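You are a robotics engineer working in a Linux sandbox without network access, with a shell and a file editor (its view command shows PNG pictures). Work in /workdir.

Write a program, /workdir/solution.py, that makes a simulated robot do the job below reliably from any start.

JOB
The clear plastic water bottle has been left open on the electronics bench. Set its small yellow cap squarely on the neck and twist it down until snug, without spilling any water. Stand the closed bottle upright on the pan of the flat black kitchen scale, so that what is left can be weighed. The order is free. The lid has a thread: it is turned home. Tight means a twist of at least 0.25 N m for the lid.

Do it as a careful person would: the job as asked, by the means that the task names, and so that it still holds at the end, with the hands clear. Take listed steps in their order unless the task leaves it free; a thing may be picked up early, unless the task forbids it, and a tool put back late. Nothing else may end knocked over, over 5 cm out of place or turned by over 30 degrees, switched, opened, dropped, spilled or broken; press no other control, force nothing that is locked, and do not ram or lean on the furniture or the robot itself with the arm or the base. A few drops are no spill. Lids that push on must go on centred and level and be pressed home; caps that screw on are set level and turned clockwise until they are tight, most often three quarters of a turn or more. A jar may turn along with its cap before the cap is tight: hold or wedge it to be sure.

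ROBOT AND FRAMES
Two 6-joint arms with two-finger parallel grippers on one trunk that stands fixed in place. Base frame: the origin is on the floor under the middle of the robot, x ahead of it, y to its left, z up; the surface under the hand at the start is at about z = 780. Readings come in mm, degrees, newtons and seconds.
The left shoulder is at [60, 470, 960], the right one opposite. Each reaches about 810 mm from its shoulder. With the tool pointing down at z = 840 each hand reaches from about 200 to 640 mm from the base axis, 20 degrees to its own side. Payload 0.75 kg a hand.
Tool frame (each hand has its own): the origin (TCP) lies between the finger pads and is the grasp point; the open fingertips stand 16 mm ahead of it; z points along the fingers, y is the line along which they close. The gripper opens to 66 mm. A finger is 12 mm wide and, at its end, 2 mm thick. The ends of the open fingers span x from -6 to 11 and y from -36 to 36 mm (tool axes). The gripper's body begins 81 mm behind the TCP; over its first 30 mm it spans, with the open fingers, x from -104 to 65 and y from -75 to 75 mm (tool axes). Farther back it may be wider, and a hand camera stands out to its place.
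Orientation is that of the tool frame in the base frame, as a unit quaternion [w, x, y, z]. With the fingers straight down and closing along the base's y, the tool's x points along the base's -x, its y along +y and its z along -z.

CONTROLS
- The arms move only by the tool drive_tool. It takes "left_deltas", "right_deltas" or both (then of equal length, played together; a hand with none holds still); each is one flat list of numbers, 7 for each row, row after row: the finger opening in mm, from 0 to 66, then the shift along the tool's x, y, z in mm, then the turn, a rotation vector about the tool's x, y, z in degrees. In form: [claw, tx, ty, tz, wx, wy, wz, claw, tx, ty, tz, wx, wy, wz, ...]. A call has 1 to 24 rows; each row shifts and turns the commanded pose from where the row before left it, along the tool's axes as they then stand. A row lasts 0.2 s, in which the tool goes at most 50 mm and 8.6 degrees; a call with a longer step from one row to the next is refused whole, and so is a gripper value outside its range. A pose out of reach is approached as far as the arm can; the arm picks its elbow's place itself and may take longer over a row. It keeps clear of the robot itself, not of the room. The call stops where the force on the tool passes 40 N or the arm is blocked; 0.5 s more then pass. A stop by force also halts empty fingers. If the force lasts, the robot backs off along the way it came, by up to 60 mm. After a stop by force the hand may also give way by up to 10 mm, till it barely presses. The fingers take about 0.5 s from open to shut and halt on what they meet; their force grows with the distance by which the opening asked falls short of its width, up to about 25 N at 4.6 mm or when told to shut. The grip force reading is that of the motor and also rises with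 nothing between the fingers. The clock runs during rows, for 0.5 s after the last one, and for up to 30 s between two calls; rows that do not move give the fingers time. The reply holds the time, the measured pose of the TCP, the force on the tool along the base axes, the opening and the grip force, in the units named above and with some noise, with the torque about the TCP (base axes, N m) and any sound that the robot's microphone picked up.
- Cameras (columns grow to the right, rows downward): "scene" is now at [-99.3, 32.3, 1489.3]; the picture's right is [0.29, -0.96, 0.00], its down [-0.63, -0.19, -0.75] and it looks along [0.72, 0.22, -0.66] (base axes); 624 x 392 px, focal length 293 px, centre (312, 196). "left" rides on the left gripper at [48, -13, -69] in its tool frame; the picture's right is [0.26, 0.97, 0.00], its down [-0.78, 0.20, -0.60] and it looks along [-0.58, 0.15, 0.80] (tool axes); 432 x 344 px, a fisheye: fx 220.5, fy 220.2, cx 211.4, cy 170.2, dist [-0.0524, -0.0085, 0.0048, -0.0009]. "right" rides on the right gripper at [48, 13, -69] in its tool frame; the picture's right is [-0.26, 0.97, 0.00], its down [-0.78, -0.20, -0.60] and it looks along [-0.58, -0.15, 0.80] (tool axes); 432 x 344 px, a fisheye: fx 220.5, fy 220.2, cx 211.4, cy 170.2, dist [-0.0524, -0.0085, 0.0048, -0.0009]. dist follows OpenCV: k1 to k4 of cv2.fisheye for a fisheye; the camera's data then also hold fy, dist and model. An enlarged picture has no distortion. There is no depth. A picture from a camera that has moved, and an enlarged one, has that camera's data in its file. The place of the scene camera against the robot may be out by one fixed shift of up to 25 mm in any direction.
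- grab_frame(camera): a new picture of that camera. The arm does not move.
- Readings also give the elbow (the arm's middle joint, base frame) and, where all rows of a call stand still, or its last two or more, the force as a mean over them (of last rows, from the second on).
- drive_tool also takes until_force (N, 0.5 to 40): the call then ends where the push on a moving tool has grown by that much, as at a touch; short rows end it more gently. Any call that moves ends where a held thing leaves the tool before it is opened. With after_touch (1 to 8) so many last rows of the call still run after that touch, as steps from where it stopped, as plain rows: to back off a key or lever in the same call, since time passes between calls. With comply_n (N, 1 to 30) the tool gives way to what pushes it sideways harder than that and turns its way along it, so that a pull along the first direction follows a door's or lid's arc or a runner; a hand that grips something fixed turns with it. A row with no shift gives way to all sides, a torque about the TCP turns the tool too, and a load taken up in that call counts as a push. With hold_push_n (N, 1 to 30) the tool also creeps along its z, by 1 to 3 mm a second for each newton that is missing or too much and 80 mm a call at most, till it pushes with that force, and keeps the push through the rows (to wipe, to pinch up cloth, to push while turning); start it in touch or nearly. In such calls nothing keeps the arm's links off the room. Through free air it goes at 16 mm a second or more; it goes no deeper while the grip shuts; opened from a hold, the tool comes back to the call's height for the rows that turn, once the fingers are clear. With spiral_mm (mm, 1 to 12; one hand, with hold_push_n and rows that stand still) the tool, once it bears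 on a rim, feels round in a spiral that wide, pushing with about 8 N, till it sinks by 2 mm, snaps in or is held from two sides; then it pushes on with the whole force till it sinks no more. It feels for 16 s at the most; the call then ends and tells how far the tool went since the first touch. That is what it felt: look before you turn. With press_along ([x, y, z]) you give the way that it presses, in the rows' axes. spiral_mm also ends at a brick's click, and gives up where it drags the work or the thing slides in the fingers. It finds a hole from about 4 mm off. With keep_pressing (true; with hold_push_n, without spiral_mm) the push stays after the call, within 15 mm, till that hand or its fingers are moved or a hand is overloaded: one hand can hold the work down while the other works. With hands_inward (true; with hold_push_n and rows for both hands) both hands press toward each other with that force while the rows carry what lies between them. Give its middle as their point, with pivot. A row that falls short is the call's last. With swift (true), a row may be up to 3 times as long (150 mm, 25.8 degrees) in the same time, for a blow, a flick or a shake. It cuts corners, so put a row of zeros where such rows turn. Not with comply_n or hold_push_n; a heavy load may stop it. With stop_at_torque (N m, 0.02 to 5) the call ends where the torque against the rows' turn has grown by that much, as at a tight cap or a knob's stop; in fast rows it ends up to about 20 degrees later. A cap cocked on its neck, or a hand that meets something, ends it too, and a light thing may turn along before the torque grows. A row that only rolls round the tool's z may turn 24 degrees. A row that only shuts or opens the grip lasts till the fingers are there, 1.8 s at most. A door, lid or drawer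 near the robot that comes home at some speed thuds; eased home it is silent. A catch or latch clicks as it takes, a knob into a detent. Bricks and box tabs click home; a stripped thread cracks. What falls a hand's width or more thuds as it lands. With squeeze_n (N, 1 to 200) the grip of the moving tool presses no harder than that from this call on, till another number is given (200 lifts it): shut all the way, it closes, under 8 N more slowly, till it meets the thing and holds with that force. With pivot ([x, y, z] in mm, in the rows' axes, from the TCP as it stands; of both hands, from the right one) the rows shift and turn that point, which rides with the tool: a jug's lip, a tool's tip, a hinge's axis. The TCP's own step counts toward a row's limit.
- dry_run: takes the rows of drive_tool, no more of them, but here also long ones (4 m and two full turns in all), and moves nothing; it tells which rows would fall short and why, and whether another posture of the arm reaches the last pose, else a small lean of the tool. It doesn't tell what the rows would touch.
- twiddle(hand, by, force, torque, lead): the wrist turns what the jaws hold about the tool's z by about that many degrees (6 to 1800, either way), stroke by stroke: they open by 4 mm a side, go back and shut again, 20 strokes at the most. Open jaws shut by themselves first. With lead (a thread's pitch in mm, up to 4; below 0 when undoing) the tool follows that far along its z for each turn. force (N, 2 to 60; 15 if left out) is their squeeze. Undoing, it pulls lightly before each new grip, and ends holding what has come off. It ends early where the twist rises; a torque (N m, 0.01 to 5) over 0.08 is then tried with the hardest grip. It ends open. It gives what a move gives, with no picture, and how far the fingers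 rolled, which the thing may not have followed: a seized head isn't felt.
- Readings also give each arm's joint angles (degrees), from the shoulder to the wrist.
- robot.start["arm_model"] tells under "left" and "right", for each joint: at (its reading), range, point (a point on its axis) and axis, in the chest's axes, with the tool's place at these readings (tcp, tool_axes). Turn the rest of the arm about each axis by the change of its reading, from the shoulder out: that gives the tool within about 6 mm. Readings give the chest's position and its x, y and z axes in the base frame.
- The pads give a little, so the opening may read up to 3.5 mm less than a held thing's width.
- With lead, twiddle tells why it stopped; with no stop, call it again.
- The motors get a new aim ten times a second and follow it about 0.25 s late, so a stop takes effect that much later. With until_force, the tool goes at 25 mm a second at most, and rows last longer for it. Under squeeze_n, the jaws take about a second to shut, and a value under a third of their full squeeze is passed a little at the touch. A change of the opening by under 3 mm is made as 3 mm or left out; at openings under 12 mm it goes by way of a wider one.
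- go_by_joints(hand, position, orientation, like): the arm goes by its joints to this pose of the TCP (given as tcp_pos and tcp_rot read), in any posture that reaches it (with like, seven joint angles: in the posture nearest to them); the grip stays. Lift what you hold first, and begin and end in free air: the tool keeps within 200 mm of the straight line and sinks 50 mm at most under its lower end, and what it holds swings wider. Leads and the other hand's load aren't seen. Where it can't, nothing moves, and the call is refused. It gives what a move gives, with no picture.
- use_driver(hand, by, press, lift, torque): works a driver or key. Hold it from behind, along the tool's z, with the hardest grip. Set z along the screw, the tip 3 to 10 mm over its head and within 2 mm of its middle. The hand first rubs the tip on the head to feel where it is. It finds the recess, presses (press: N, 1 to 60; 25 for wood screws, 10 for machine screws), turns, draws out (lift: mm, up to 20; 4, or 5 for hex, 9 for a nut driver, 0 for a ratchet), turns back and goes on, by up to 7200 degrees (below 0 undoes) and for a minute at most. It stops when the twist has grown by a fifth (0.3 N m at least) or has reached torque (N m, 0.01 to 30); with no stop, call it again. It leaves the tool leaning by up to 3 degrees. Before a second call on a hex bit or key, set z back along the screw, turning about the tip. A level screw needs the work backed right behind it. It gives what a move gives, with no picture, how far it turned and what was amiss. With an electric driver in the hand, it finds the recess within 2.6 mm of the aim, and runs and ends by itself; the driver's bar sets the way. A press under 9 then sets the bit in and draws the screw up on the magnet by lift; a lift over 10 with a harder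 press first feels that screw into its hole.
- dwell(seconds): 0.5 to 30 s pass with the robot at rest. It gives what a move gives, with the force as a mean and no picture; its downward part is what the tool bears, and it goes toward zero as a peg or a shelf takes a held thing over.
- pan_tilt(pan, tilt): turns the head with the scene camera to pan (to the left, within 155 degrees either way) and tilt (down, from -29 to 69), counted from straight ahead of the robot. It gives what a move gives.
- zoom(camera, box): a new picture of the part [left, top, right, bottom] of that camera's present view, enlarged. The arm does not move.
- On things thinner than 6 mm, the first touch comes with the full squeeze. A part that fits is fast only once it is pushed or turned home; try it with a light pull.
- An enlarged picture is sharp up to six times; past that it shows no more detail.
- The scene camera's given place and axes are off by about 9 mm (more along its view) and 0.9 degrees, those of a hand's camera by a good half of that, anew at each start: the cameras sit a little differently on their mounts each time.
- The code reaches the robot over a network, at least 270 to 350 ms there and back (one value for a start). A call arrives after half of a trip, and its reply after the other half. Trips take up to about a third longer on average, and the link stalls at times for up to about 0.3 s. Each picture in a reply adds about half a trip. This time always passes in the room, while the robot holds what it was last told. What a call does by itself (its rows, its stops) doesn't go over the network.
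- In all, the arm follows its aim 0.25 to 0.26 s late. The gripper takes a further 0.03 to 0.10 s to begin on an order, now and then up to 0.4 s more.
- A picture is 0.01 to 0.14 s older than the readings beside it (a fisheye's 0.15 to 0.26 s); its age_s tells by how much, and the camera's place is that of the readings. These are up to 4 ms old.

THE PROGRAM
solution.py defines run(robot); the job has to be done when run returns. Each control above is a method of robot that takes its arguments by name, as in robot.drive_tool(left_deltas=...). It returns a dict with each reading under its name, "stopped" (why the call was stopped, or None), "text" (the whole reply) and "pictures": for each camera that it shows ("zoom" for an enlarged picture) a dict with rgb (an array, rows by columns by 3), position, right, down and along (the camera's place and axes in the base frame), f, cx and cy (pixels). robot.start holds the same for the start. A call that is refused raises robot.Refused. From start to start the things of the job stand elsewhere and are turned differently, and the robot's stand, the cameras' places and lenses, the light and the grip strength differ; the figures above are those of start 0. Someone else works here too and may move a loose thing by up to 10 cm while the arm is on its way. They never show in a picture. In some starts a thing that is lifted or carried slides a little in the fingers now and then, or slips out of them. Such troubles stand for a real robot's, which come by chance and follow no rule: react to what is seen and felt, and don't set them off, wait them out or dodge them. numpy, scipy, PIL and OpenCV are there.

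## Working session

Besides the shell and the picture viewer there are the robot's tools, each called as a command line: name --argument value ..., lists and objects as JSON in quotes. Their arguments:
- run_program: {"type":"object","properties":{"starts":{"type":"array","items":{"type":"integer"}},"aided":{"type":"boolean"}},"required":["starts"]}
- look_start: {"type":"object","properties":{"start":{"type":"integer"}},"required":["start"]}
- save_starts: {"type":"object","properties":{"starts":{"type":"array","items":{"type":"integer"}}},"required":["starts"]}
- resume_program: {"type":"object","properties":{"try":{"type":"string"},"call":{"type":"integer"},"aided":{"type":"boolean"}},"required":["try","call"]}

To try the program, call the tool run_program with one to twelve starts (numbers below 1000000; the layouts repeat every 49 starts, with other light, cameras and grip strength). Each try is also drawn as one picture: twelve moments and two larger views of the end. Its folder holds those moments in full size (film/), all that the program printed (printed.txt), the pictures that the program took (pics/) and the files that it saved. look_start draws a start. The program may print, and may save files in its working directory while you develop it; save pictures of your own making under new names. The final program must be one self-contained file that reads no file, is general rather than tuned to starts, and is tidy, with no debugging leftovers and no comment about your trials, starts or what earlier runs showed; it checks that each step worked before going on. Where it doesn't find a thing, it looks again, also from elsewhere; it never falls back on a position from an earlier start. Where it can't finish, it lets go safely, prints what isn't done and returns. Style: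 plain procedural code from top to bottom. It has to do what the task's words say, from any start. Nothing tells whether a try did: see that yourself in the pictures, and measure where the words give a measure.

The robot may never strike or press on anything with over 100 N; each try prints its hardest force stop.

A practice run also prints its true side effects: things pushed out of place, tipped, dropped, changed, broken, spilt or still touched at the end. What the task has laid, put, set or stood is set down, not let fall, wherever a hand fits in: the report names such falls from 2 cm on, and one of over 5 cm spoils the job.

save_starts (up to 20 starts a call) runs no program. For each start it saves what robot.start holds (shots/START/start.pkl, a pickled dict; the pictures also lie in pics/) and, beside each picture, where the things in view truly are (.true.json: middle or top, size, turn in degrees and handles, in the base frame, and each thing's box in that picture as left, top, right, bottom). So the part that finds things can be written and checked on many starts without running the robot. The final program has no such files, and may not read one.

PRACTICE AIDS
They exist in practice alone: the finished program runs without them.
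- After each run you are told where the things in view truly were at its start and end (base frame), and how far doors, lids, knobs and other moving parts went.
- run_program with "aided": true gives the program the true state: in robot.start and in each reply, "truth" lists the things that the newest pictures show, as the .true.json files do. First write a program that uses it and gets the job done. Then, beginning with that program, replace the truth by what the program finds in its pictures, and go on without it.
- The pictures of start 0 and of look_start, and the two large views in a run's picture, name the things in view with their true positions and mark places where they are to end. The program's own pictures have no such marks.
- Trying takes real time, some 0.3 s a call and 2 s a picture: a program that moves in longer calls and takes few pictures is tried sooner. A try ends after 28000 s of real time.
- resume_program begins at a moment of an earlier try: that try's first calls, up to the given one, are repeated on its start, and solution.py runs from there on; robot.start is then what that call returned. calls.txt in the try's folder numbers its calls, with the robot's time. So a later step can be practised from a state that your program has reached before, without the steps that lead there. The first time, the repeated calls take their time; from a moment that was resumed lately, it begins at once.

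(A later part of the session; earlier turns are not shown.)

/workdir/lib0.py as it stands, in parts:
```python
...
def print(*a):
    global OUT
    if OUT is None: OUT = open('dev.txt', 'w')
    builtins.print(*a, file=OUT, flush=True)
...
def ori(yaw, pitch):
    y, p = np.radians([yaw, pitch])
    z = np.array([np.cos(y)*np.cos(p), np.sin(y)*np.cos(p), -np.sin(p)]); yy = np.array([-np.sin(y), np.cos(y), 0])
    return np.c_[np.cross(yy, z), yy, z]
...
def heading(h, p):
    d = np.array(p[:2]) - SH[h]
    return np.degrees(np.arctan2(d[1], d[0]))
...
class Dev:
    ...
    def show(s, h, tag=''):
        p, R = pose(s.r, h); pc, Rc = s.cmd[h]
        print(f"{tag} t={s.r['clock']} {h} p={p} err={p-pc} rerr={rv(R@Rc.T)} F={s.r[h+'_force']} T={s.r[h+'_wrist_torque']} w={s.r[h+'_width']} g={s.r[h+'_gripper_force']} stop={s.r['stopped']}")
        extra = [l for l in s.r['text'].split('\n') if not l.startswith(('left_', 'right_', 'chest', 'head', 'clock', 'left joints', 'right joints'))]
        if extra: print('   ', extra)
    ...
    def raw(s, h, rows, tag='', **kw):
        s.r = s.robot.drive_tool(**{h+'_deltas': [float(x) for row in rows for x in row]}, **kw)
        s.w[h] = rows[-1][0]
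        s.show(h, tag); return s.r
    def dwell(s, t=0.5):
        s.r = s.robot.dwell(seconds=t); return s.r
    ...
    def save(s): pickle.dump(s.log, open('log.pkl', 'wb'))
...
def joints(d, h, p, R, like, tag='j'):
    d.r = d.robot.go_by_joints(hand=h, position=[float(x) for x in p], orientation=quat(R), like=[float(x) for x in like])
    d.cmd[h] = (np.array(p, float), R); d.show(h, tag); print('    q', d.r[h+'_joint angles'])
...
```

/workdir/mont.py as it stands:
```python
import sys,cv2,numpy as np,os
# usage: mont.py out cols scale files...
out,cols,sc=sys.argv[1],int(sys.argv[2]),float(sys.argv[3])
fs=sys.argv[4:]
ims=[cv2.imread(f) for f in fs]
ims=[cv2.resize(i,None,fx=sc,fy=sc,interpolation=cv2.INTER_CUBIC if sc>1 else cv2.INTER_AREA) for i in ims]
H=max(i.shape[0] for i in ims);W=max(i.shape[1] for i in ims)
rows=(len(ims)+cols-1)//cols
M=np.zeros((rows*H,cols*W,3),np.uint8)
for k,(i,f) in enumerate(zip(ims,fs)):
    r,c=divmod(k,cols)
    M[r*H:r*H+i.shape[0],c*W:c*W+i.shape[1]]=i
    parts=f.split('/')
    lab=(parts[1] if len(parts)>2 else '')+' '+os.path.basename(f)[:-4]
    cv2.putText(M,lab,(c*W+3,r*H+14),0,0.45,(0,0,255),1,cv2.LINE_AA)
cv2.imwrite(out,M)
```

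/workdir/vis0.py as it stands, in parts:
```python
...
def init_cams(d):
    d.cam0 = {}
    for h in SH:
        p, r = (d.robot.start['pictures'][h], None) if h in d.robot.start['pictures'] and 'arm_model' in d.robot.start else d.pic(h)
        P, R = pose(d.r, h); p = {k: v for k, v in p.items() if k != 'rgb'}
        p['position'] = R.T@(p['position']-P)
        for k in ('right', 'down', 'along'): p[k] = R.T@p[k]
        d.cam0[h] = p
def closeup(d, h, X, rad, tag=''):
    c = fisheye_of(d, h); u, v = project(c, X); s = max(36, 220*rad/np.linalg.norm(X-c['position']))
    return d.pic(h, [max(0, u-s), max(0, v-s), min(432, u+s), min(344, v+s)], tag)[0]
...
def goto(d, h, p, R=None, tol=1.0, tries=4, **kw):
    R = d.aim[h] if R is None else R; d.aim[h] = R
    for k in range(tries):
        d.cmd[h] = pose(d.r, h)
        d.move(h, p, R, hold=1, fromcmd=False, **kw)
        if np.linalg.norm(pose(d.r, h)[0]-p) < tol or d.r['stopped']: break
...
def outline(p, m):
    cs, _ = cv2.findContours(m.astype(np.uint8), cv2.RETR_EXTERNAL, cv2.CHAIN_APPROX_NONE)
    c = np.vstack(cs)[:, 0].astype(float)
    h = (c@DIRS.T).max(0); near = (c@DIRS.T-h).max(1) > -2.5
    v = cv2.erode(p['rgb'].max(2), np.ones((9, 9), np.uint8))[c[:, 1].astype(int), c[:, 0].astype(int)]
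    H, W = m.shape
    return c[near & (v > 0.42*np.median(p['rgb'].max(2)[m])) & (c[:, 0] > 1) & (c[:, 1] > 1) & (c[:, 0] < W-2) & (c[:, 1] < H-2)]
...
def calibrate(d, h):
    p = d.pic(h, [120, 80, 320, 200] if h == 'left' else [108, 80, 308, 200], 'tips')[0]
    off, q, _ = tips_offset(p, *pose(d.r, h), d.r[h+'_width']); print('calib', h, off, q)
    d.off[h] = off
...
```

View /workdir/view/m.png

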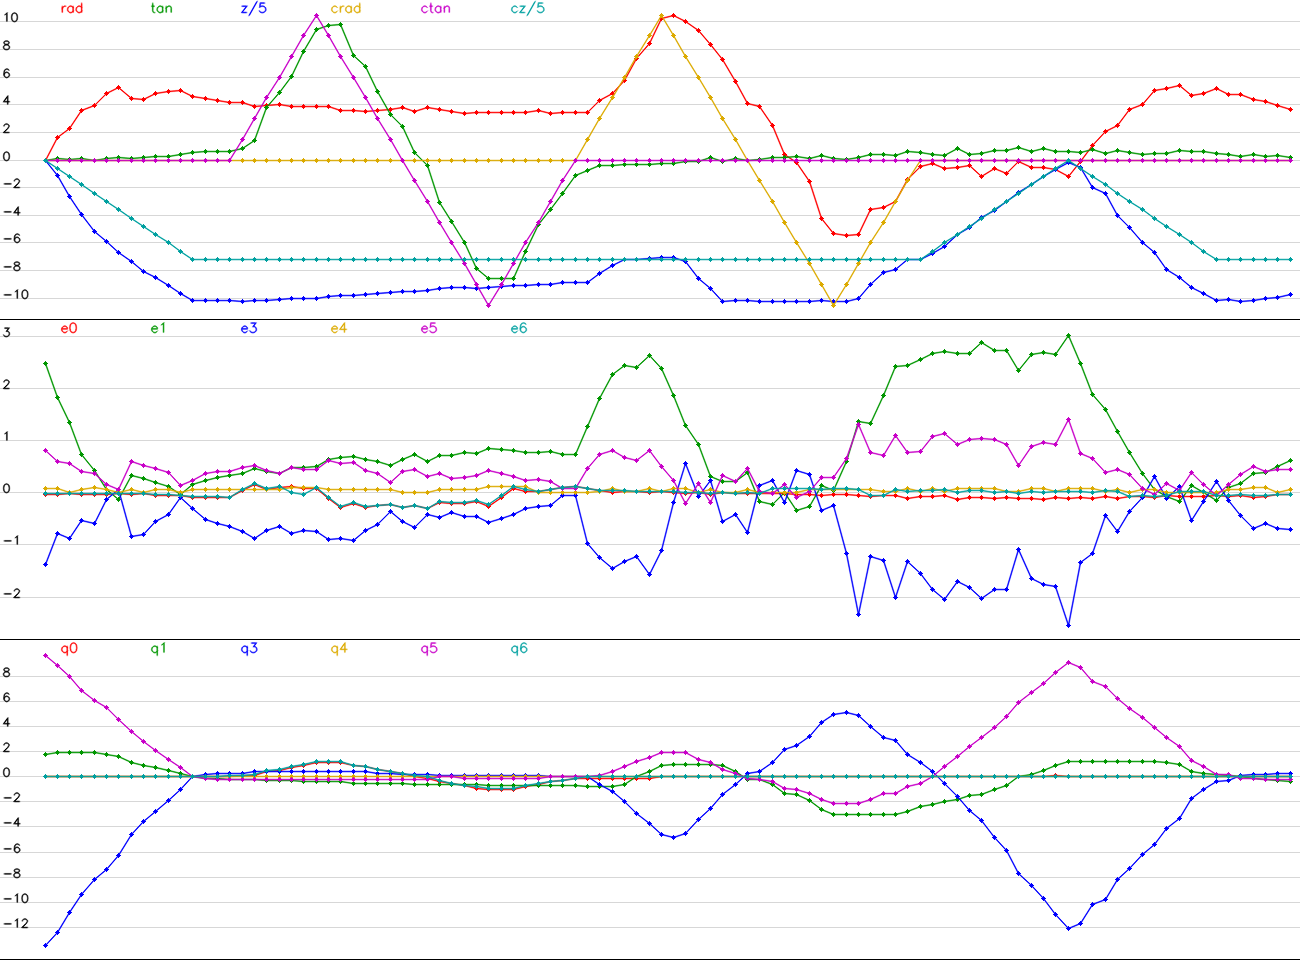

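```bash
cd /workdir && cat > e12.py <<'EOF'
def run(robot):
  d = Dev(robot); init_cams(d)
  try:
    W = np.array([350, -75, 1060.]); a = heading('left', W); Rl = ori(a, 0)
    goto(d, 'right', W, ori(a-90+180, 90), tries=1)
    joints(d, 'left', W-90*Rl[:, 2]+[0, 0, -90], Rl, [-a, 10, 0, 130, 0, -50, 0])
    d.dwell(1); calibrate(d, 'right'); calibrate(d, 'left')
    d.raw('right', [[0, 0, 0, 0, 0, 0, 0]]*3+[[0, 0, 0, 0, 0, 0, -15]]*6, 'shut')
    for k in range(3):
        d.dwell(1); d.show('right'); print(d.r['right_joint angles'])
        closeup(d, 'left', W+[0, 0, -5], 50, 'side')
        if k < 2: d.raw('right', [[0, 0, 0, 0, 0, 0, 15]]*6, 'roll')
  finally:
    d.save()
EOF
cat lib0.py vis0.py e12.py > solution.py
```

```text
(no output)
```

run_program --starts '[0,3,7]' --aided true

```text
start 0: the program ran to its end; ended at 24 s after 14 calls; force stops 0; side effects: none; picture: runs/015_start0/film.png
truly, at the start (base frame, mm): water bottle middle [462.0, 43.0, 886.0], turned 107.0 degrees; kitchen scale pan top [675.0, -140.0, 798.0], turned -90.0 degrees; lid middle [450.0, -100.0, 786.0], turned -90.0 degrees
truly, at the end (base frame, mm): water bottle middle [462.0, 43.0, 886.0], turned 107.0 degrees; kitchen scale pan top [675.0, -140.0, 798.0], turned -90.0 degrees; lid middle [450.0, -100.0, 786.0], turned -90.0 degrees; kitchen scale tare button middle [571.0, -195.0, 799.0], slid to -0.0 (shut 0.0, open 2.0); pitch stick middle [649.0, 98.0, 842.0], turned to -0.0 degrees (shut 0.0, open 24.0); radio transmitter middle [649.0, 140.0, 800.0], turned -90.0 degrees; kitchen scale middle [657.0, -140.0, 789.0], turned -90.0 degrees
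truly, parts that move: pitch stick turns from 0 (shut) to 24 (open) degrees: -0 at the start, -0 to -0 on the way, -0 at the end; radio power key slides from 0 (shut) to 2 (open) mm: -0 at the start, -0 to -0 on the way, -0 at the end; kitchen scale tare button slides from 0 (shut) to 2 (open) mm: -0 at the start, -0 to -0 on the way, -0 at the end

start 3: the program ran to its end; ended at 25 s after 14 calls; force stops 0; side effects: none; picture: runs/015_start3/film.png
truly, at the start (base frame, mm): water bottle middle [414.0, 30.0, 886.0], turned 16.0 degrees; kitchen scale pan top [675.0, -190.0, 798.0], turned -90.0 degrees; lid middle [450.0, -150.0, 786.0], turned -90.0 degrees
truly, at the end (base frame, mm): water bottle middle [414.0, 30.0, 886.0], turned 16.0 degrees; kitchen scale pan top [675.0, -190.0, 798.0], turned -90.0 degrees; lid middle [450.0, -150.0, 786.0], turned -90.0 degrees; pitch stick middle [649.0, 48.0, 842.0], turned to -0.0 degrees (shut 0.0, open 24.0); radio transmitter middle [649.0, 90.0, 800.0], turned -90.0 degrees; throttle stick middle [641.0, 132.0, 840.0], turned to -0.0 degrees (shut 0.0, open 48.0); radio power key middle [649.0, 90.0, 820.0], slid to -0.0 (shut 0.0, open 2.0); kitchen scale tare button middle [571.0, -245.0, 799.0], slid to -0.0 (shut 0.0, open 2.0); kitchen scale middle [657.0, -190.0, 789.0], turned -90.0 degrees
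truly, parts that move: pitch stick turns from 0 (shut) to 24 (open) degrees: -0 at the start, -0 to -0 on the way, -0 at the end; throttle stick turns from 0 (shut) to 48 (open) degrees: -0 at the start, -0 to -0 on the way, -0 at the end; radio power key slides from 0 (shut) to 2 (open) mm: -0 at the start, -0 to -0 on the way, -0 at the end; arming switch turns from 0 (shut) to 40 (open) degrees: -0 at the start, -0 to -0 on the way, -0 at the end; kitchen scale tare button slides from 0 (shut) to 2 (open) mm: -0 at the start, -0 to -0 on the way, -0 at the end

start 7: the program ran to its end; ended at 24 s after 14 calls; force stops 0; side effects: none; picture: runs/015_start7/film.png
truly, at the start (base frame, mm): water bottle middle [458.0, 141.0, 886.0], turned -48.0 degrees; kitchen scale pan top [675.0, -90.0, 798.0], turned -90.0 degrees; lid middle [450.0, -50.0, 786.0], turned -90.0 degrees
truly, at the end (base frame, mm): water bottle middle [458.0, 141.0, 886.0], turned -48.0 degrees; kitchen scale pan top [675.0, -90.0, 798.0], turned -90.0 degrees; lid middle [450.0, -50.0, 786.0], turned -90.0 degrees; kitchen scale tare button middle [571.0, -145.0, 799.0], slid to -0.0 (shut 0.0, open 2.0); pitch stick middle [649.0, 148.0, 842.0], turned to -0.0 degrees (shut 0.0, open 24.0); kitchen scale middle [657.0, -90.0, 789.0], turned -90.0 degrees; radio transmitter middle [649.0, 190.0, 800.0], turned -90.0 degrees
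truly, parts that move: kitchen scale tare button slides from 0 (shut) to 2 (open) mm: -0 at the start, -0 to -0 on the way, -0 at the end; pitch stick turns from 0 (shut) to 24 (open) degrees: -0 at the start, -0 to -0 on the way, -0 at the end; radio power key slides from 0 (shut) to 2 (open) mm: -0 at the start, -0 to -0 on the way, -0 at the end; throttle stick turns from 0 (shut) to 48 (open) degrees: -0 at the start, -0 to -0 on the way, -0 at the end
```

```bash
cd /workdir && grep -h calib runs/015_start*/dev.txt; python3 mont.py view/m.png 3 0.9 $(for s in 0 3 7; do ls runs/015_start$s/pics/*zoom.png | tail -3; done)
```

```text
calib right [ 5.5  0.8 -7. ] 0.65625
calib left [1.4 3.2 2.4] 0.984375
calib right [ 5.2 -1.9 -9.7] 0.65625
calib left [-4.8 -0.5  1.3] 0.984375
calib right [ 3.7 -0.1 -4.8] 0.75
calib left [-4.4  1.4  3.7] 0.984375
```

View /workdir/view/m.png

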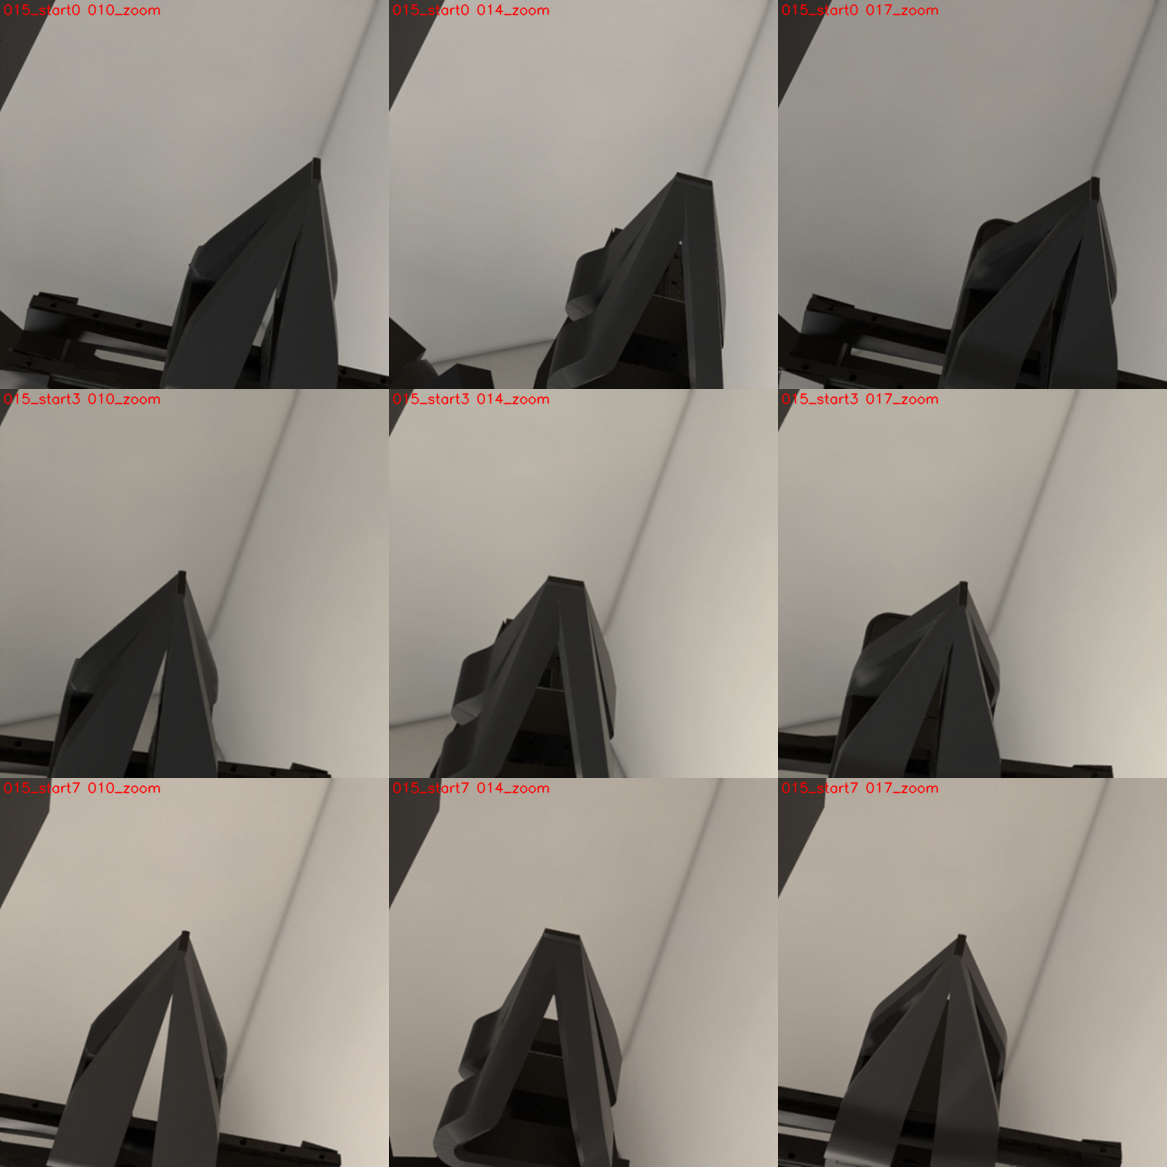

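```bash
cd /workdir && python3 - <<'EOF'
import cv2,numpy as np
ims=[]
for f,box in (('runs/008_start0/pics/114_zoom.png',(130,90,330,260)),('runs/008_start0/pics/135_zoom.png',(100,120,340,324)),('runs/009_start0/pics/158_zoom.png',(100,130,340,334))):
    im=cv2.imread(f)[box[1]:box[3],box[0]:box[2]];im=cv2.resize(im,(520,442),interpolation=cv2.INTER_CUBIC)
    g=cv2.GaussianBlur(im.astype(np.float32),(0,0),1.2)
    y=(g[...,1]-g[...,0])/(g[...,1]+g[...,0]+10)
    ims.append(np.vstack([im,cv2.cvtColor(np.clip(y*330,0,255).astype(np.uint8),cv2.COLOR_GRAY2BGR)]))
cv2.imwrite('view/m.png',np.hstack(ims))
EOF
```

```text
(no output)
```

View /workdir/view/m.png

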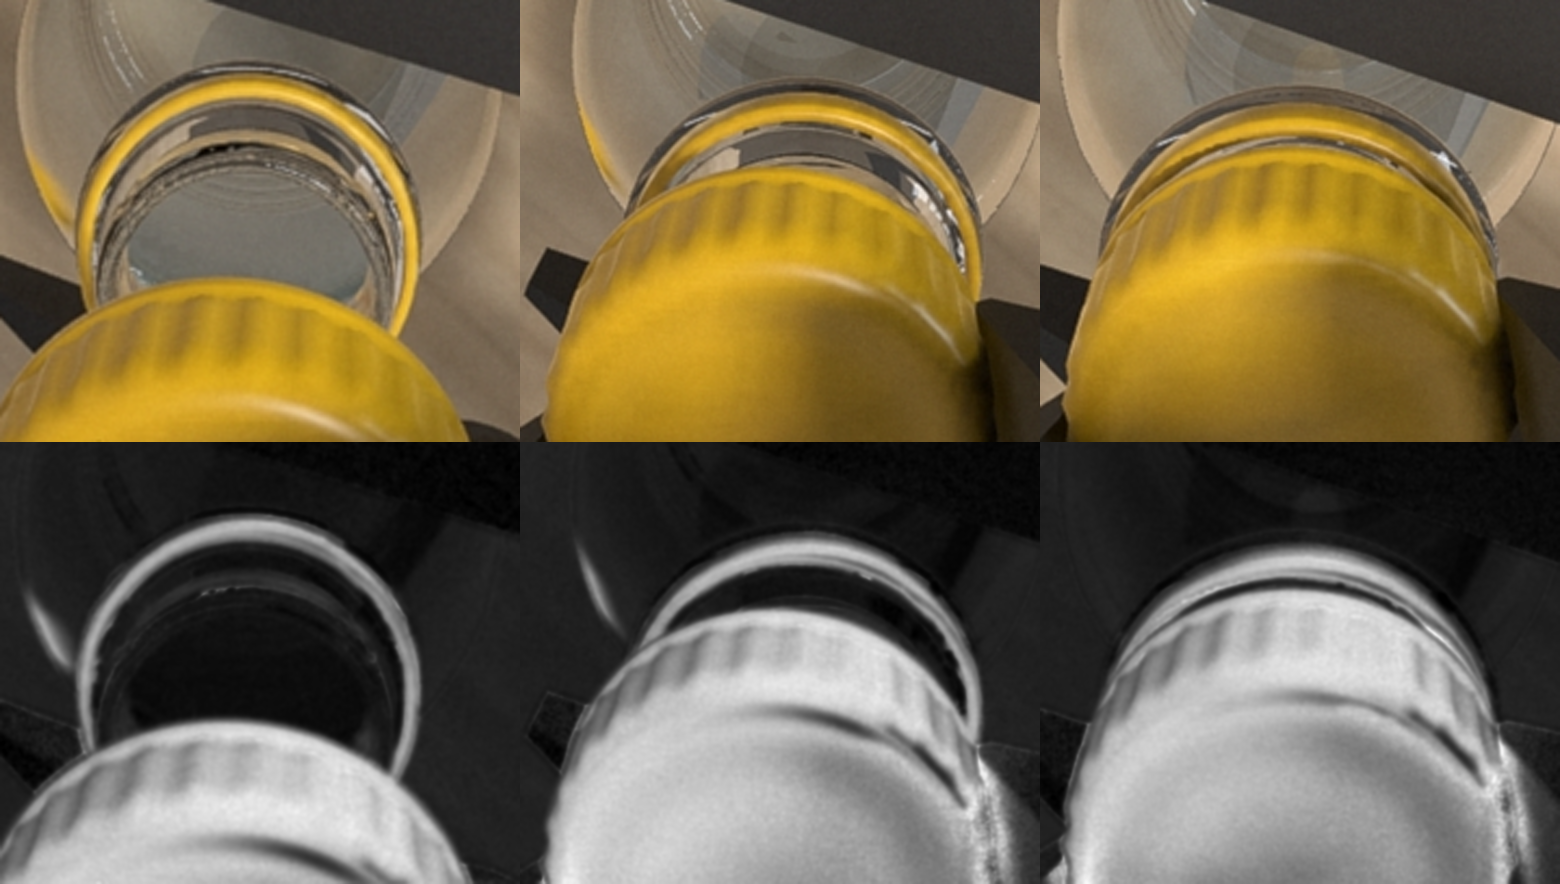

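```bash
mkdir -p /workdir/src && cd /workdir/src && cat > a_head.py <<'EOF'
"""Screw the yellow cap onto the open water bottle and stand the bottle on the kitchen scale.

The left hand holds the bottle by its shoulder, the right hand screws the cap on from above and then
carries the closed bottle to the scale. Units are mm, degrees, N and N m; places are in the base frame.
"""
from types import SimpleNamespace

import cv2
import numpy as np
from scipy.optimize import least_squares
from scipy.spatial.transform import Rotation

UP = np.array([0.0, 0.0, 1.0])
SHOULDER = {"left": np.array([60.0, 470.0, 960.0]), "right": np.array([60.0, -470.0, 960.0])}
WRIST_TO_TCP = 200.0
FINGER_X = 2.5
TABLE = 780.0

CAP_RADIUS = 15.8
CAP_HEIGHT = 13.0
CAP_PROFILE = [(CAP_RADIUS, 0.3), (CAP_RADIUS, 11.3), (15.3, 12.5), (14.2, CAP_HEIGHT)]
RING_RADIUS = 15.0
RING_HEIGHT = 197.0


class GiveUp(Exception):
    """The job cannot be finished."""


# ---------------------------------------------------------------- geometry

def unit(vector):
    return vector / np.linalg.norm(vector, axis=-1, keepdims=True)


def flat(vector):
    """The horizontal part of a vector."""
    return np.array([vector[0], vector[1], 0.0])


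def length(vector):
    return float(np.linalg.norm(vector))


def rotation(degrees):
    return Rotation.from_rotvec(np.radians(degrees)).as_matrix()


def turn_between(first, second):
    """The rotation vector, in base axes, that takes one orientation to the other."""
    return np.degrees(Rotation.from_matrix(second @ first.T).as_rotvec())


def outward(hand, place):
    """The level direction from a hand's shoulder to a place."""
    return unit(flat(place - SHOULDER[hand]))


def facing(hand, place, pitch):
    """Tool axes in line with the arm, with the fingers pitched down by so many degrees."""
    ahead = outward(hand, place)
    across = np.cross(UP, ahead)
    along = rotation(pitch * across) @ ahead
    return np.column_stack([np.cross(across, along), across, along])


def circle(centre, axis, radius, count=120):
    first = unit(np.cross(axis, [1.0, 0.0, 0.0]))
    angles = np.linspace(0, 2 * np.pi, count, endpoint=False)[:, None]
    return centre + radius * (np.cos(angles) * first + np.sin(angles) * np.cross(axis, first))


EOF
cat > b_move.py <<'EOF'
# ---------------------------------------------------------------- motion

def pose(bot, hand):
    """The measured place and axes of a tool."""
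    w, x, y, z = bot.now[hand + "_tcp_rot"]
    return np.array(bot.now[hand + "_tcp_pos"], float), Rotation.from_quat([x, y, z, w]).as_matrix()


def drive(bot, hand, steps, **options):
    """Play (shift, turn) steps given in base axes. Returns whether all of them ran."""
    for first in range(0, len(steps), 24):
        place, axes = bot.aim[hand]
        rows = []
        for shift, turn in steps[first:first + 24]:
            rows += [bot.jaw[hand], *(shift @ axes), *(turn @ axes)]
            place, axes = place + shift, rotation(turn) @ axes
        bot.now = bot.robot.drive_tool(**{hand + "_deltas": [float(x) for x in rows]}, **options)
        if bot.now["stopped"] or "commanded pose is now" in bot.now["text"]:
            bot.aim[hand] = pose(bot, hand)
            return False
        bot.aim[hand] = place, axes
    return True


def shift_by(bot, hand, shift, turn=np.zeros(3), step=25.0, **options):
    """Shift and turn the commanded pose evenly, by at most `step` mm a row."""
    count = int(np.ceil(max(length(shift) / step, length(turn) / min(6.0, step / 3), 1)))
    return drive(bot, hand, [(shift / count, turn / count)] * count + [(np.zeros(3), np.zeros(3))], **options)


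def move(bot, hand, place, axes, step=25.0):
    """Command a pose; joint friction leaves the tool up to about a centimetre from it."""
    aim_place, aim_axes = bot.aim[hand]
    return shift_by(bot, hand, place - aim_place, turn_between(aim_axes, axes), step)


def nudge(bot, hand, shift):
    """Make a small shift with base, elbow and wrist alone, since the shoulder sticks by far the most."""
    place, axes = pose(bot, hand)
    across = np.cross(UP, outward(hand, place))
    hinges = np.array([UP, across, across])
    levers = place - np.array([SHOULDER[hand], bot.now[hand + "_elbow"], place - WRIST_TO_TCP * axes[:, 2]])
    angles = np.linalg.solve(np.cross(hinges, levers).T, shift)
    return shift_by(bot, hand, shift, np.degrees(angles @ hinges), step=4.0)


def reach(bot, hand, place, axes, within=1.0, step=15.0):
    """Bring the measured tool to a pose by repeated corrections. Returns whether it got there."""
    for _ in range(7):
        now_place, now_axes = pose(bot, hand)
        miss = place - now_place
        if length(miss) < within:
            return True
        if length(miss) < 6:
            nudge(bot, hand, 0.8 * miss)
        elif not shift_by(bot, hand, miss, turn_between(now_axes, axes), step):
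            return False
    return length(place - pose(bot, hand)[0]) < within + 2


def set_jaws(bot, hand, opening, squeeze=200, rows=4):
    """Open or shut the fingers and return the width that they came to."""
    bot.jaw[hand] = opening
    drive(bot, hand, [(np.zeros(3), np.zeros(3))] * rows, squeeze_n=squeeze)
    return bot.now[hand + "_width"]


def wait(bot, seconds=0.5):
    bot.now = bot.robot.dwell(seconds=seconds)


EOF
cat > c_see.py <<'EOF'
# ---------------------------------------------------------------- cameras

def camera_axes(picture):
    return np.array([picture["right"], picture["down"], picture["along"]])


def fisheye_gain(picture, angle):
    return 1 + sum(k * angle ** (2 * i + 2) for i, k in enumerate(picture["dist"]))


def project(picture, points):
    """The pixels at which points appear."""
    local = (points - picture["position"]) @ camera_axes(picture).T
    if picture.get("model") == "fisheye":
        radius = np.linalg.norm(local[..., :2], axis=-1, keepdims=True) + 1e-9
        angle = np.arctan2(radius, local[..., 2:])
        plane = local[..., :2] / radius * angle * fisheye_gain(picture, angle)
    else:
        plane = local[..., :2] / local[..., 2:]
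    return plane * [picture["f"], picture.get("fy", picture["f"])] + [picture["cx"], picture["cy"]]


def rays(picture, pixels):
    """The unit directions in which pixels look."""
    plane = (pixels - np.array([picture["cx"], picture["cy"]])) / [picture["f"], picture.get("fy", picture["f"])]
    radius = np.linalg.norm(plane, axis=-1, keepdims=True) + 1e-9
    angle = np.arctan(radius)
    if picture.get("model") == "fisheye":
        for _ in range(8):
            angle = radius / fisheye_gain(picture, angle)
    return np.concatenate([plane / radius * np.sin(angle), np.cos(angle)], -1) @ camera_axes(picture)


def at_height(picture, pixel, height):
    """The point at a given height that a pixel shows."""
    ray = rays(picture, pixel)
    return picture["position"] + ray * (height - picture["position"][2]) / ray[2]


def sample(image, pixels):
    """Interpolated values of a one-channel image."""
    grid = pixels.reshape(-1, pixels.shape[-2], 2).astype(np.float32)
    values = cv2.remap(image, grid[..., 0], grid[..., 1], cv2.INTER_LINEAR, borderMode=cv2.BORDER_REPLICATE)
    return values.reshape(pixels.shape[:-1])


def look(bot, camera, box=None):
    """A new picture, enlarged if a box is given, with a hand camera's place corrected."""
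    if box is None:
        picture = dict(bot.robot.grab_frame(camera=camera)["pictures"][camera])
    else:
        picture = dict(bot.robot.zoom(camera=camera, box=[int(x) for x in box])["pictures"]["zoom"])
    picture["position"] = np.array(picture["position"], float)
    if camera in bot.mount_error:
        picture["position"] -= pose(bot, camera)[1] @ bot.mount_error[camera]
    return picture


def present_view(bot, camera):
    """The data of a camera's whole view as it stands now, without taking a picture."""
    if camera == "scene":
        return bot.view["scene"]
    place, axes = pose(bot, camera)
    view = dict(bot.view[camera])
    view["position"] = place + axes @ (view["position"] - bot.mount_error.get(camera, 0))
    view.update({name: axes @ view[name] for name in ("right", "down", "along")})
    return view


def close_up(bot, camera, place, radius):
    """An enlarged picture of a ball of that radius round a place."""
    view = present_view(bot, camera)
    size = np.array(view["rgb"].shape[1::-1])
    half = view["f"] * radius / length(place - view["position"])
    half = np.clip(half, size.min() / 12, size.min() / 2) * (size / size.min() if camera == "scene" else 1)
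    middle = np.clip(project(view, place), half, size - half)
    return look(bot, camera, [*(middle - half), *(middle + half)])


# ---------------------------------------------------------------- yellow things

def yellowness(picture):
    """How pure the yellow of each pixel is (0 to 1), and how much yellow light it holds."""
    red, green, blue = cv2.split(cv2.GaussianBlur(picture["rgb"].astype(np.float32), (0, 0), 0.8))
    return (np.minimum(red, green) - blue) / (green + blue + 20), green - 1.2 * blue


def yellow_patches(picture, least_area, purity=0.36):
    """The pixels of each patch that has the warm yellow of cap and ring, largest first."""
    rgb = picture["rgb"].astype(float)
    count, labels, stats, _ = cv2.connectedComponentsWithStats((yellowness(picture)[0] > purity).astype(np.uint8))
    patches = []
    for label in range(1, count):
        if stats[label, cv2.CC_STAT_AREA] >= least_area:
            red, green, _ = rgb[labels == label].mean(0)
            if 0.6 < green / red < 0.93:
                patches.append(np.argwhere(labels == label)[:, ::-1].astype(float))
    return sorted(patches, key=len, reverse=True)


def cap_outline(picture, base, axis):
    """Points of the cap's silhouette, and the outward direction at each in the picture."""
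    points = np.vstack([circle(base + height * axis, axis, radius) for radius, height in CAP_PROFILE])
    pixels = project(picture, points)
    normals = circle(np.zeros(3), UP, 1.0, 90)[:, :2]
    return points[(pixels @ normals.T).argmax(0)], normals


def ring_outline(picture, centre, axis):
    """Points of the ring that do not lie behind the neck, and the outward direction at each."""
    points = circle(centre, axis, RING_RADIUS)
    pixels = project(picture, points)
    normals = unit(np.roll(pixels, -1, 0) - np.roll(pixels, 1, 0)) @ [[0, 1], [-1, 0]]
    toward = unit(np.cross(axis, np.cross(picture["position"] - centre, axis)))
    seen = (points - centre) @ toward > -0.45 * RING_RADIUS
    return points[seen], normals[seen]


def fit_yellow(picture, outline, centre, axis, free, spans=(2.5, 1.2, 0.6, 0.4)):
    """Fit the cap's edge or the ring's line to a picture.

    The first `free` of x, y, z and the two tilts are fitted, searching `spans` mm to either side.
    Returns the centre, the axis and the share of the outline that lies where it should.
    """
    purity, light = yellowness(picture)
    share = 0.0
    for span in spans:
        points, normals = outline(picture, centre, axis)
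        pixels = project(picture, points)
        scale = picture["f"] / ((centre - picture["position"]) @ picture["along"])
        offsets = np.linspace(-span, span, 41) * scale

        def across(image, further):
            return sample(image, pixels[:, None] + (offsets + further)[:, None] * normals[:, None])

        if outline is cap_outline:
            strength = across(light, -1.2) - across(light, 1.2)
            inside, outside = across(purity, -2 - 0.4 * scale), across(purity, 2 + 0.3 * scale)
        else:
            side = 1 + 1.1 * scale
            strength = across(light, -side / 3) + across(light, side / 3) - across(light, -side) - across(light, side)
            inside, outside = across(purity, 0), np.maximum(across(purity, -side - 1), across(purity, side + 1))
        strength = strength * ((inside > 0.27) & (outside < 0.65 * inside))
        best = strength.argmax(1)
        good = (strength.max(1) > 4) & (best > 0) & (best < 40)
        if good.sum() < 12:
            return centre, axis, 0.0

        def moved(change):
            change = np.append(change, np.zeros(5 - free))
            return centre + change[:3], rotation(np.append(change[3:], 0))

        def misses(change):
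            middle, tilt = moved(change)
            shifted = project(picture, middle + (points - centre) @ tilt.T) - pixels
            return ((shifted * normals).sum(1) - offsets[best])[good] / scale

        fit = least_squares(misses, np.zeros(free), loss="cauchy", f_scale=span / 3, x_scale=1.0)
        centre, tilt = moved(fit.x)
        axis = tilt @ axis
        share = np.sum(np.abs(fit.fun) < 0.15 + 0.7 / scale) / len(points)
    return centre, axis, share


def ball_round(picture, patch, radius):
    """The middle of a ball of that radius that just covers a patch."""
    directions = rays(picture, cv2.convexHull(patch.astype(np.float32))[:, 0])
    middle = unit(directions.mean(0))
    first = unit(np.cross(middle, picture["down"]))
    basis = np.array([first, np.cross(middle, first)])
    plane = directions @ basis.T / (directions @ middle)[:, None]
    offset, spread = cv2.minEnclosingCircle((1000 * plane).astype(np.float32))
    return picture["position"] + unit(1000 * middle + offset @ basis) * radius * np.hypot(1, 1000 / spread)


EOF
cd .. && cat > an8.py <<'EOF'
import pickle,sys
exec(''.join(open('src/'+f).read() for f in ('a_head.py','b_move.py','c_see.py')))
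np.set_printoptions(precision=2,suppress=True,linewidth=200)
def draw(im,p,outline,c,a,col):
    pts,n=outline(p,c,a)
    for q in project(p,pts): cv2.circle(im,(int(q[0]*16),int(q[1]*16)),12,col,-1,cv2.LINE_AA,4)
k=0;cap=None
for run in ('007','008','009'):
  for e in pickle.load(open(f'runs/{run}_start0/log.pkl','rb')):
    if e['cam']!='right' or e['tag'] not in('cap','over'): continue
    p=dict(e['pic']);P,R=pose(SimpleNamespace(now=e['r']),'right');p['position']=p['position']+R@[2.5,0,0]
    im=np.ascontiguousarray(p['rgb'][:,:,::-1]).copy()
    pa=yellow_patches(p,60)
    c0=ball_round(p,pa[0],16.5)-6.5*UP if cap is None else P+R@cap
    c,a,s=fit_yellow(p,cap_outline,c0,UP,3);c5,a5,s5=fit_yellow(p,cap_outline,c,UP,5)
    print(run,e['tag'],'P',P,'cap',c,(c-P)@R,round(s,2),'| 5dof',(c5-P)@R,np.degrees(a5@R)[:2],round(s5,2))
    draw(im,p,cap_outline,c5,a5,(0,0,255))
    if run=='008':
        if cap is None: ring=ball_round(p,pa[1],15.8)
        cap=(c-P)@R
        ring,_,s=fit_yellow(p,ring_outline,ring,UP,3);r5,a5,s5=fit_yellow(p,ring_outline,ring,UP,5)
        print('      ring',ring,round(s,2),ring-c,'| 5dof',r5,np.degrees(a5@R)[:2],np.degrees(UP@R)[:2],round(s5,2))
        draw(im,p,ring_outline,ring,UP,(255,0,0))
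    cv2.imwrite(f'view/o{k:02d}.png',im);k+=1
EOF
python3 an8.py; python3 mont.py view/m.png 4 0.85 view/o0[0-9].png view/o1[01].png
```

```text
007 cap P [452.  -99.2 903.6] cap [448.11 -96.22 776.1 ] [  1.1    5.28 127.48] 0.81 | 5dof [  1.43   5.8  129.01] [-9.04 -6.14] 0.89
007 cap P [450.9 -92.4 824.2] cap [450.46 -99.66 777.79] [ 4.96 -5.12 46.43] 0.87 | 5dof [ 5.07 -4.6  46.27] [-1.46 -4.81] 0.9
007 cap P [452.2 -99.7 814.3] cap [451.08 -99.61 778.37] [ 0.43  0.87 35.93] 0.84 | 5dof [ 0.54  1.16 35.8 ] [-0.59 -2.96] 0.89
007 cap P [454.1 -97.1 798.2] cap [ 451.48 -100.51  778.74] [ 4.4  -0.67 19.43] 0.8 | 5dof [ 4.52 -0.33 19.21] [-1.14 -3.83] 0.84
007 cap P [451.  -94.4 797.4] cap [447.76 -97.53 778.86] [ 4.56 -0.09 18.53] 0.77 | 5dof [ 4.61  0.14 18.44] [-0.51 -2.36] 0.81
008 over P [ 347.5  -60.8 1050. ] cap [ 334.81  -73.85 1047.8 ] [17.95  2.89  2.35] 0.18 | 5dof [17.02  5.04  2.31] [  9.84 -24.77] 0.34
      ring [493.66  62.63 802.07] 0.0 [ 158.85  136.48 -245.73] | 5dof [493.66  62.63 802.07] [0.46 0.11] [0.46 0.11] 0.0
008 over P [ 348.2  -62.6 1025. ] cap [352.97 -61.07 994.88] [-4.78 -3.08 30.  ] 0.24 | 5dof [ 2.84 -0.97 20.51] [-4.26 -3.92] 0.54
      ring [493.66  62.63 802.07] 0.0 [ 140.69  123.7  -192.81] | 5dof [493.66  62.63 802.07] [1.48 0.12] [1.48 0.12] 0.0
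008 over P [ 348.1  -64.3 1021. ] cap [348.01 -65.74 998.99] [ 1.21 -0.72 22.01] 0.37 | 5dof [ 4.55 -0.07 18.01] [ 0.03 -0.01] 0.83
      ring [493.66  62.63 802.07] 0.0 [ 145.65  128.37 -196.92] | 5dof [493.66  62.63 802.07] [ 0.05 -0.1 ] [ 0.05 -0.1 ] 0.0
008 over P [ 347.7  -63.6 1015.7] cap [345.48 -67.75 997.27] [ 4.71 -0.56 18.42] 0.81 | 5dof [ 4.65 -0.64 18.48] [0.4 0.8] 0.87
      ring [493.66  62.63 802.07] 0.0 [ 148.19  130.38 -195.2 ] | 5dof [493.66  62.63 802.07] [-0.1  -0.05] [-0.1  -0.05] 0.0
009 over P [ 346.8  -63.1 1003.8] cap [344.85 -66.86 985.1 ] [ 4.49 -0.49 18.63] 0.78 | 5dof [ 4.41 -0.5  18.71] [-0.2  -0.37] 0.72
009 over P [ 346.8  -63.2 1003.8] cap [345.06 -66.76 985.04] [ 4.51 -0.56 18.62] 0.73 | 5dof [ 4.56 -0.57 18.58] [-2.13 -0.16] 0.76
009 over P [ 350.5  -69.  1000.8] cap [353.63 -64.25 985.72] [ 4.89  1.43 15.29] 0.53 | 5dof [ 4.82  1.21 15.21] [4.02 9.11] 0.6
```

View /workdir/view/m.png

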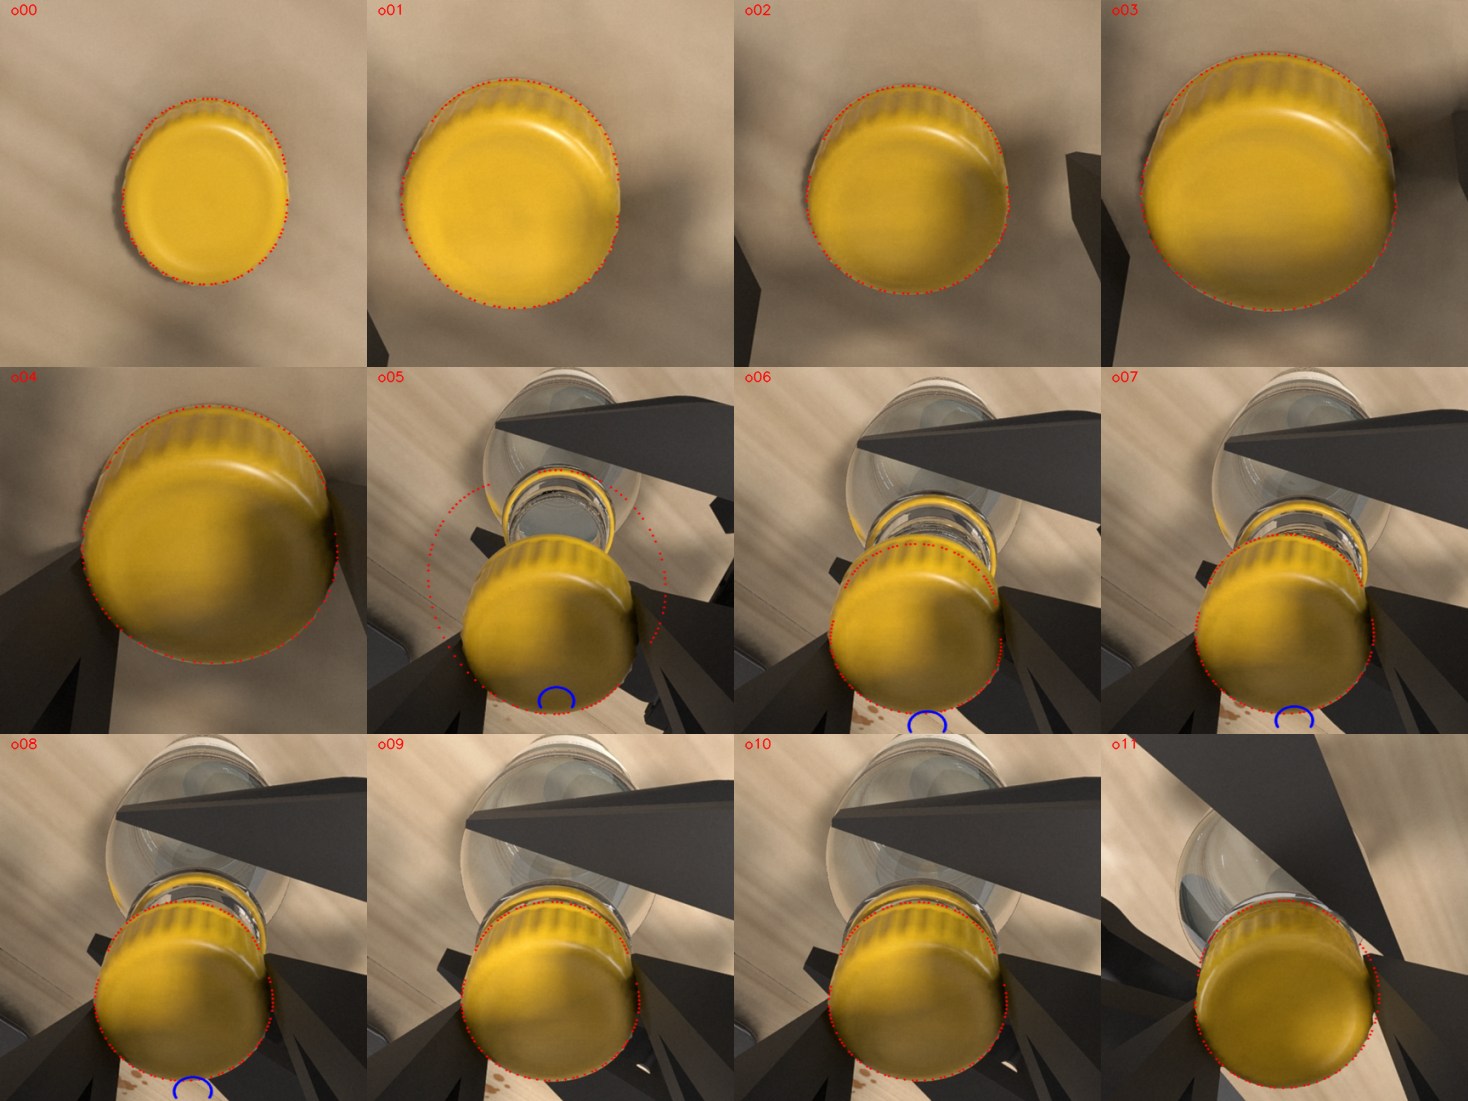

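```bash
cd /workdir/src && sed -i 's/^CAP_RADIUS = 15.8/CAP_RADIUS = 15.35/; s/^CAP_PROFILE = .*/CAP_PROFILE = [(CAP_RADIUS, 0.3), (CAP_RADIUS, 11.3), (14.9, 12.5), (13.8, CAP_HEIGHT)]/' a_head.py && cat > dev.py <<'EOF'


# ======== dev overlay
import pickle, builtins, os
np.set_printoptions(precision=2, suppress=True, linewidth=220)
_OUT = None; LOG = []; _BOT = []; CALLS = [0]
def dbg(*a):
    global _OUT
    if _OUT is None: _OUT = open('dev.txt', 'w')
    t = _BOT[0].now['clock'] if _BOT else 0
    builtins.print('%6.1f #%d' % (t, CALLS[0]), *[round(float(x), 2) if isinstance(x, (float, np.floating)) else x for x in a], file=_OUT, flush=True)
class Spy:
    def __init__(s, robot): s._r = robot; s.start = robot.start; s.Refused = robot.Refused; s.truth = {}
    def __getattr__(s, name):
        f = getattr(s._r, name)
        def g(**kw):
            CALLS[0] += 1
            r = f(**kw)
            if r.get('truth'): s.truth = {t['name']: t for t in r['truth']}
            if name not in ('grab_frame', 'zoom'):
                x = [l for l in r['text'].split('\n') if l and not l.startswith(('left_', 'right_', 'chest', 'head', 'clock', 'left joints', 'right joints'))]
                if x: dbg('   >>', name, x)
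            else:
                cam = kw['camera']; p = r['pictures'][cam if name == 'grab_frame' else 'zoom']; b = _BOT[0]
                LOG.append(dict(call=CALLS[0], cam=cam, box=kw.get('box'), pic=p, now={k: v for k, v in b.now.items() if k not in ('pictures', 'arm_model', 'truth')}, truth=r.get('truth'), mount=dict(b.mount_error), tag=getattr(b, 'tag', '')))
            return r
        return g
def truth(bot, fresh=True, cam='right'):
    if fresh: bot.robot.grab_frame(camera=cam); LOG.pop()
    return bot.robot.truth
def tr(bot, fresh=False, tag=''):
    T = truth(bot, fresh); b = T.get('water bottle', {}); l = T.get('lid', {})
    dbg('      truth', tag, 'B', b.get('centre'), b.get('yaw'), b.get('tilt'), b.get('foot_top_z'), ' L', l.get('centre'), l.get('yaw'), l.get('tilt'))
def show(bot, h, tag=''):
    p, R = pose(bot, h); n = bot.now
    dbg(tag, h, 'p', p, 'err', p-bot.aim[h][0], 'rerr', turn_between(bot.aim[h][1], R).round(1), 'F', n[h+'_force'], 'T', n[h+'_wrist_torque'], 'w', n[h+'_width'], 'q', n[h+'_joint angles'])
def checkpoint(bot, name, **extra):
    st = {k: v for k, v in vars(bot).items() if k != 'robot'}
    pickle.dump((CALLS[0], st, extra), open('cp_%s.pkl' % name, 'wb')); dbg('== checkpoint', name, CALLS[0])
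def restore(robot, path):
    CALLS[0], st, extra = pickle.load(open(path, 'rb'))
    bot = SimpleNamespace(robot=Spy(robot), **st); _BOT[:] = [bot]; wait(bot)
    return bot, extra
def dev_start(robot):
    bot = start_up(Spy(robot)); _BOT[:] = [bot]; return bot
def dev_end():
    pickle.dump(LOG, open('log.pkl', 'wb'))
EOF
cat > d_tmp.py <<'EOF'
def start_up(robot):
    bot = SimpleNamespace(robot=robot, now=robot.start, aim={}, jaw={}, view={}, mount_error={}, mount_quality={})
    for hand in SHOULDER:
        place, axes = bot.aim[hand] = pose(bot, hand)
        bot.jaw[hand] = 66
        view = dict(robot.start["pictures"][hand])
        view["position"] = (view["position"] - place) @ axes
        view.update({name: view[name] @ axes for name in ("right", "down", "along")})
        bot.view[hand] = view
    return bot
EOF
cat > ../e13.py <<'EOF'
def run(robot):
  bot = dev_start(robot)
  try:
    for h, P in (('right', np.array([280., -400, 1100])), ('left', np.array([300., 380, 1100]))):
        move(bot, h, P, facing(h, P, 90), step=45); show(bot, h)
    P = np.array([370., 350, 1090]); R = facing('left', P, 0); x, y, z, w = Rotation.from_matrix(R).as_quat()
    bot.now = bot.robot.go_by_joints(hand='left', position=list(map(float, P)), orientation=[float(v) for v in (w, x, y, z)], like=[20, 10, 0, 130, 0, -50, 0]); bot.aim['left'] = P, R; show(bot, 'left')
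    bot.now = bot.robot.pan_tilt(pan=0, tilt=47)
    bot.view['scene'] = look(bot, 'scene'); T = {t['name']: t for t in robot.start['truth']}; T.update(bot.robot.truth)
    bot.tag = 'wide'; close_up(bot, 'scene', np.array([480., 0, 850]), 270)
    bot.tag = 'ring'; close_up(bot, 'scene', np.r_[T['water bottle']['centre'][:2], 977], 40)
    if 'lid' in T: bot.tag = 'cap'; close_up(bot, 'scene', np.array(T['lid']['centre']), 40)
    if 'kitchen scale pan' in T: bot.tag = 'scale'; close_up(bot, 'scene', np.array(T['kitchen scale pan']['top']), 130)
    bot.tag = 'tips'; look(bot, 'left', [120, 80, 320, 200])
  finally:
    dev_end()
EOF
cat a_head.py b_move.py c_see.py d_tmp.py dev.py ../e13.py > ../solution.py
```

```text
(no output)
```

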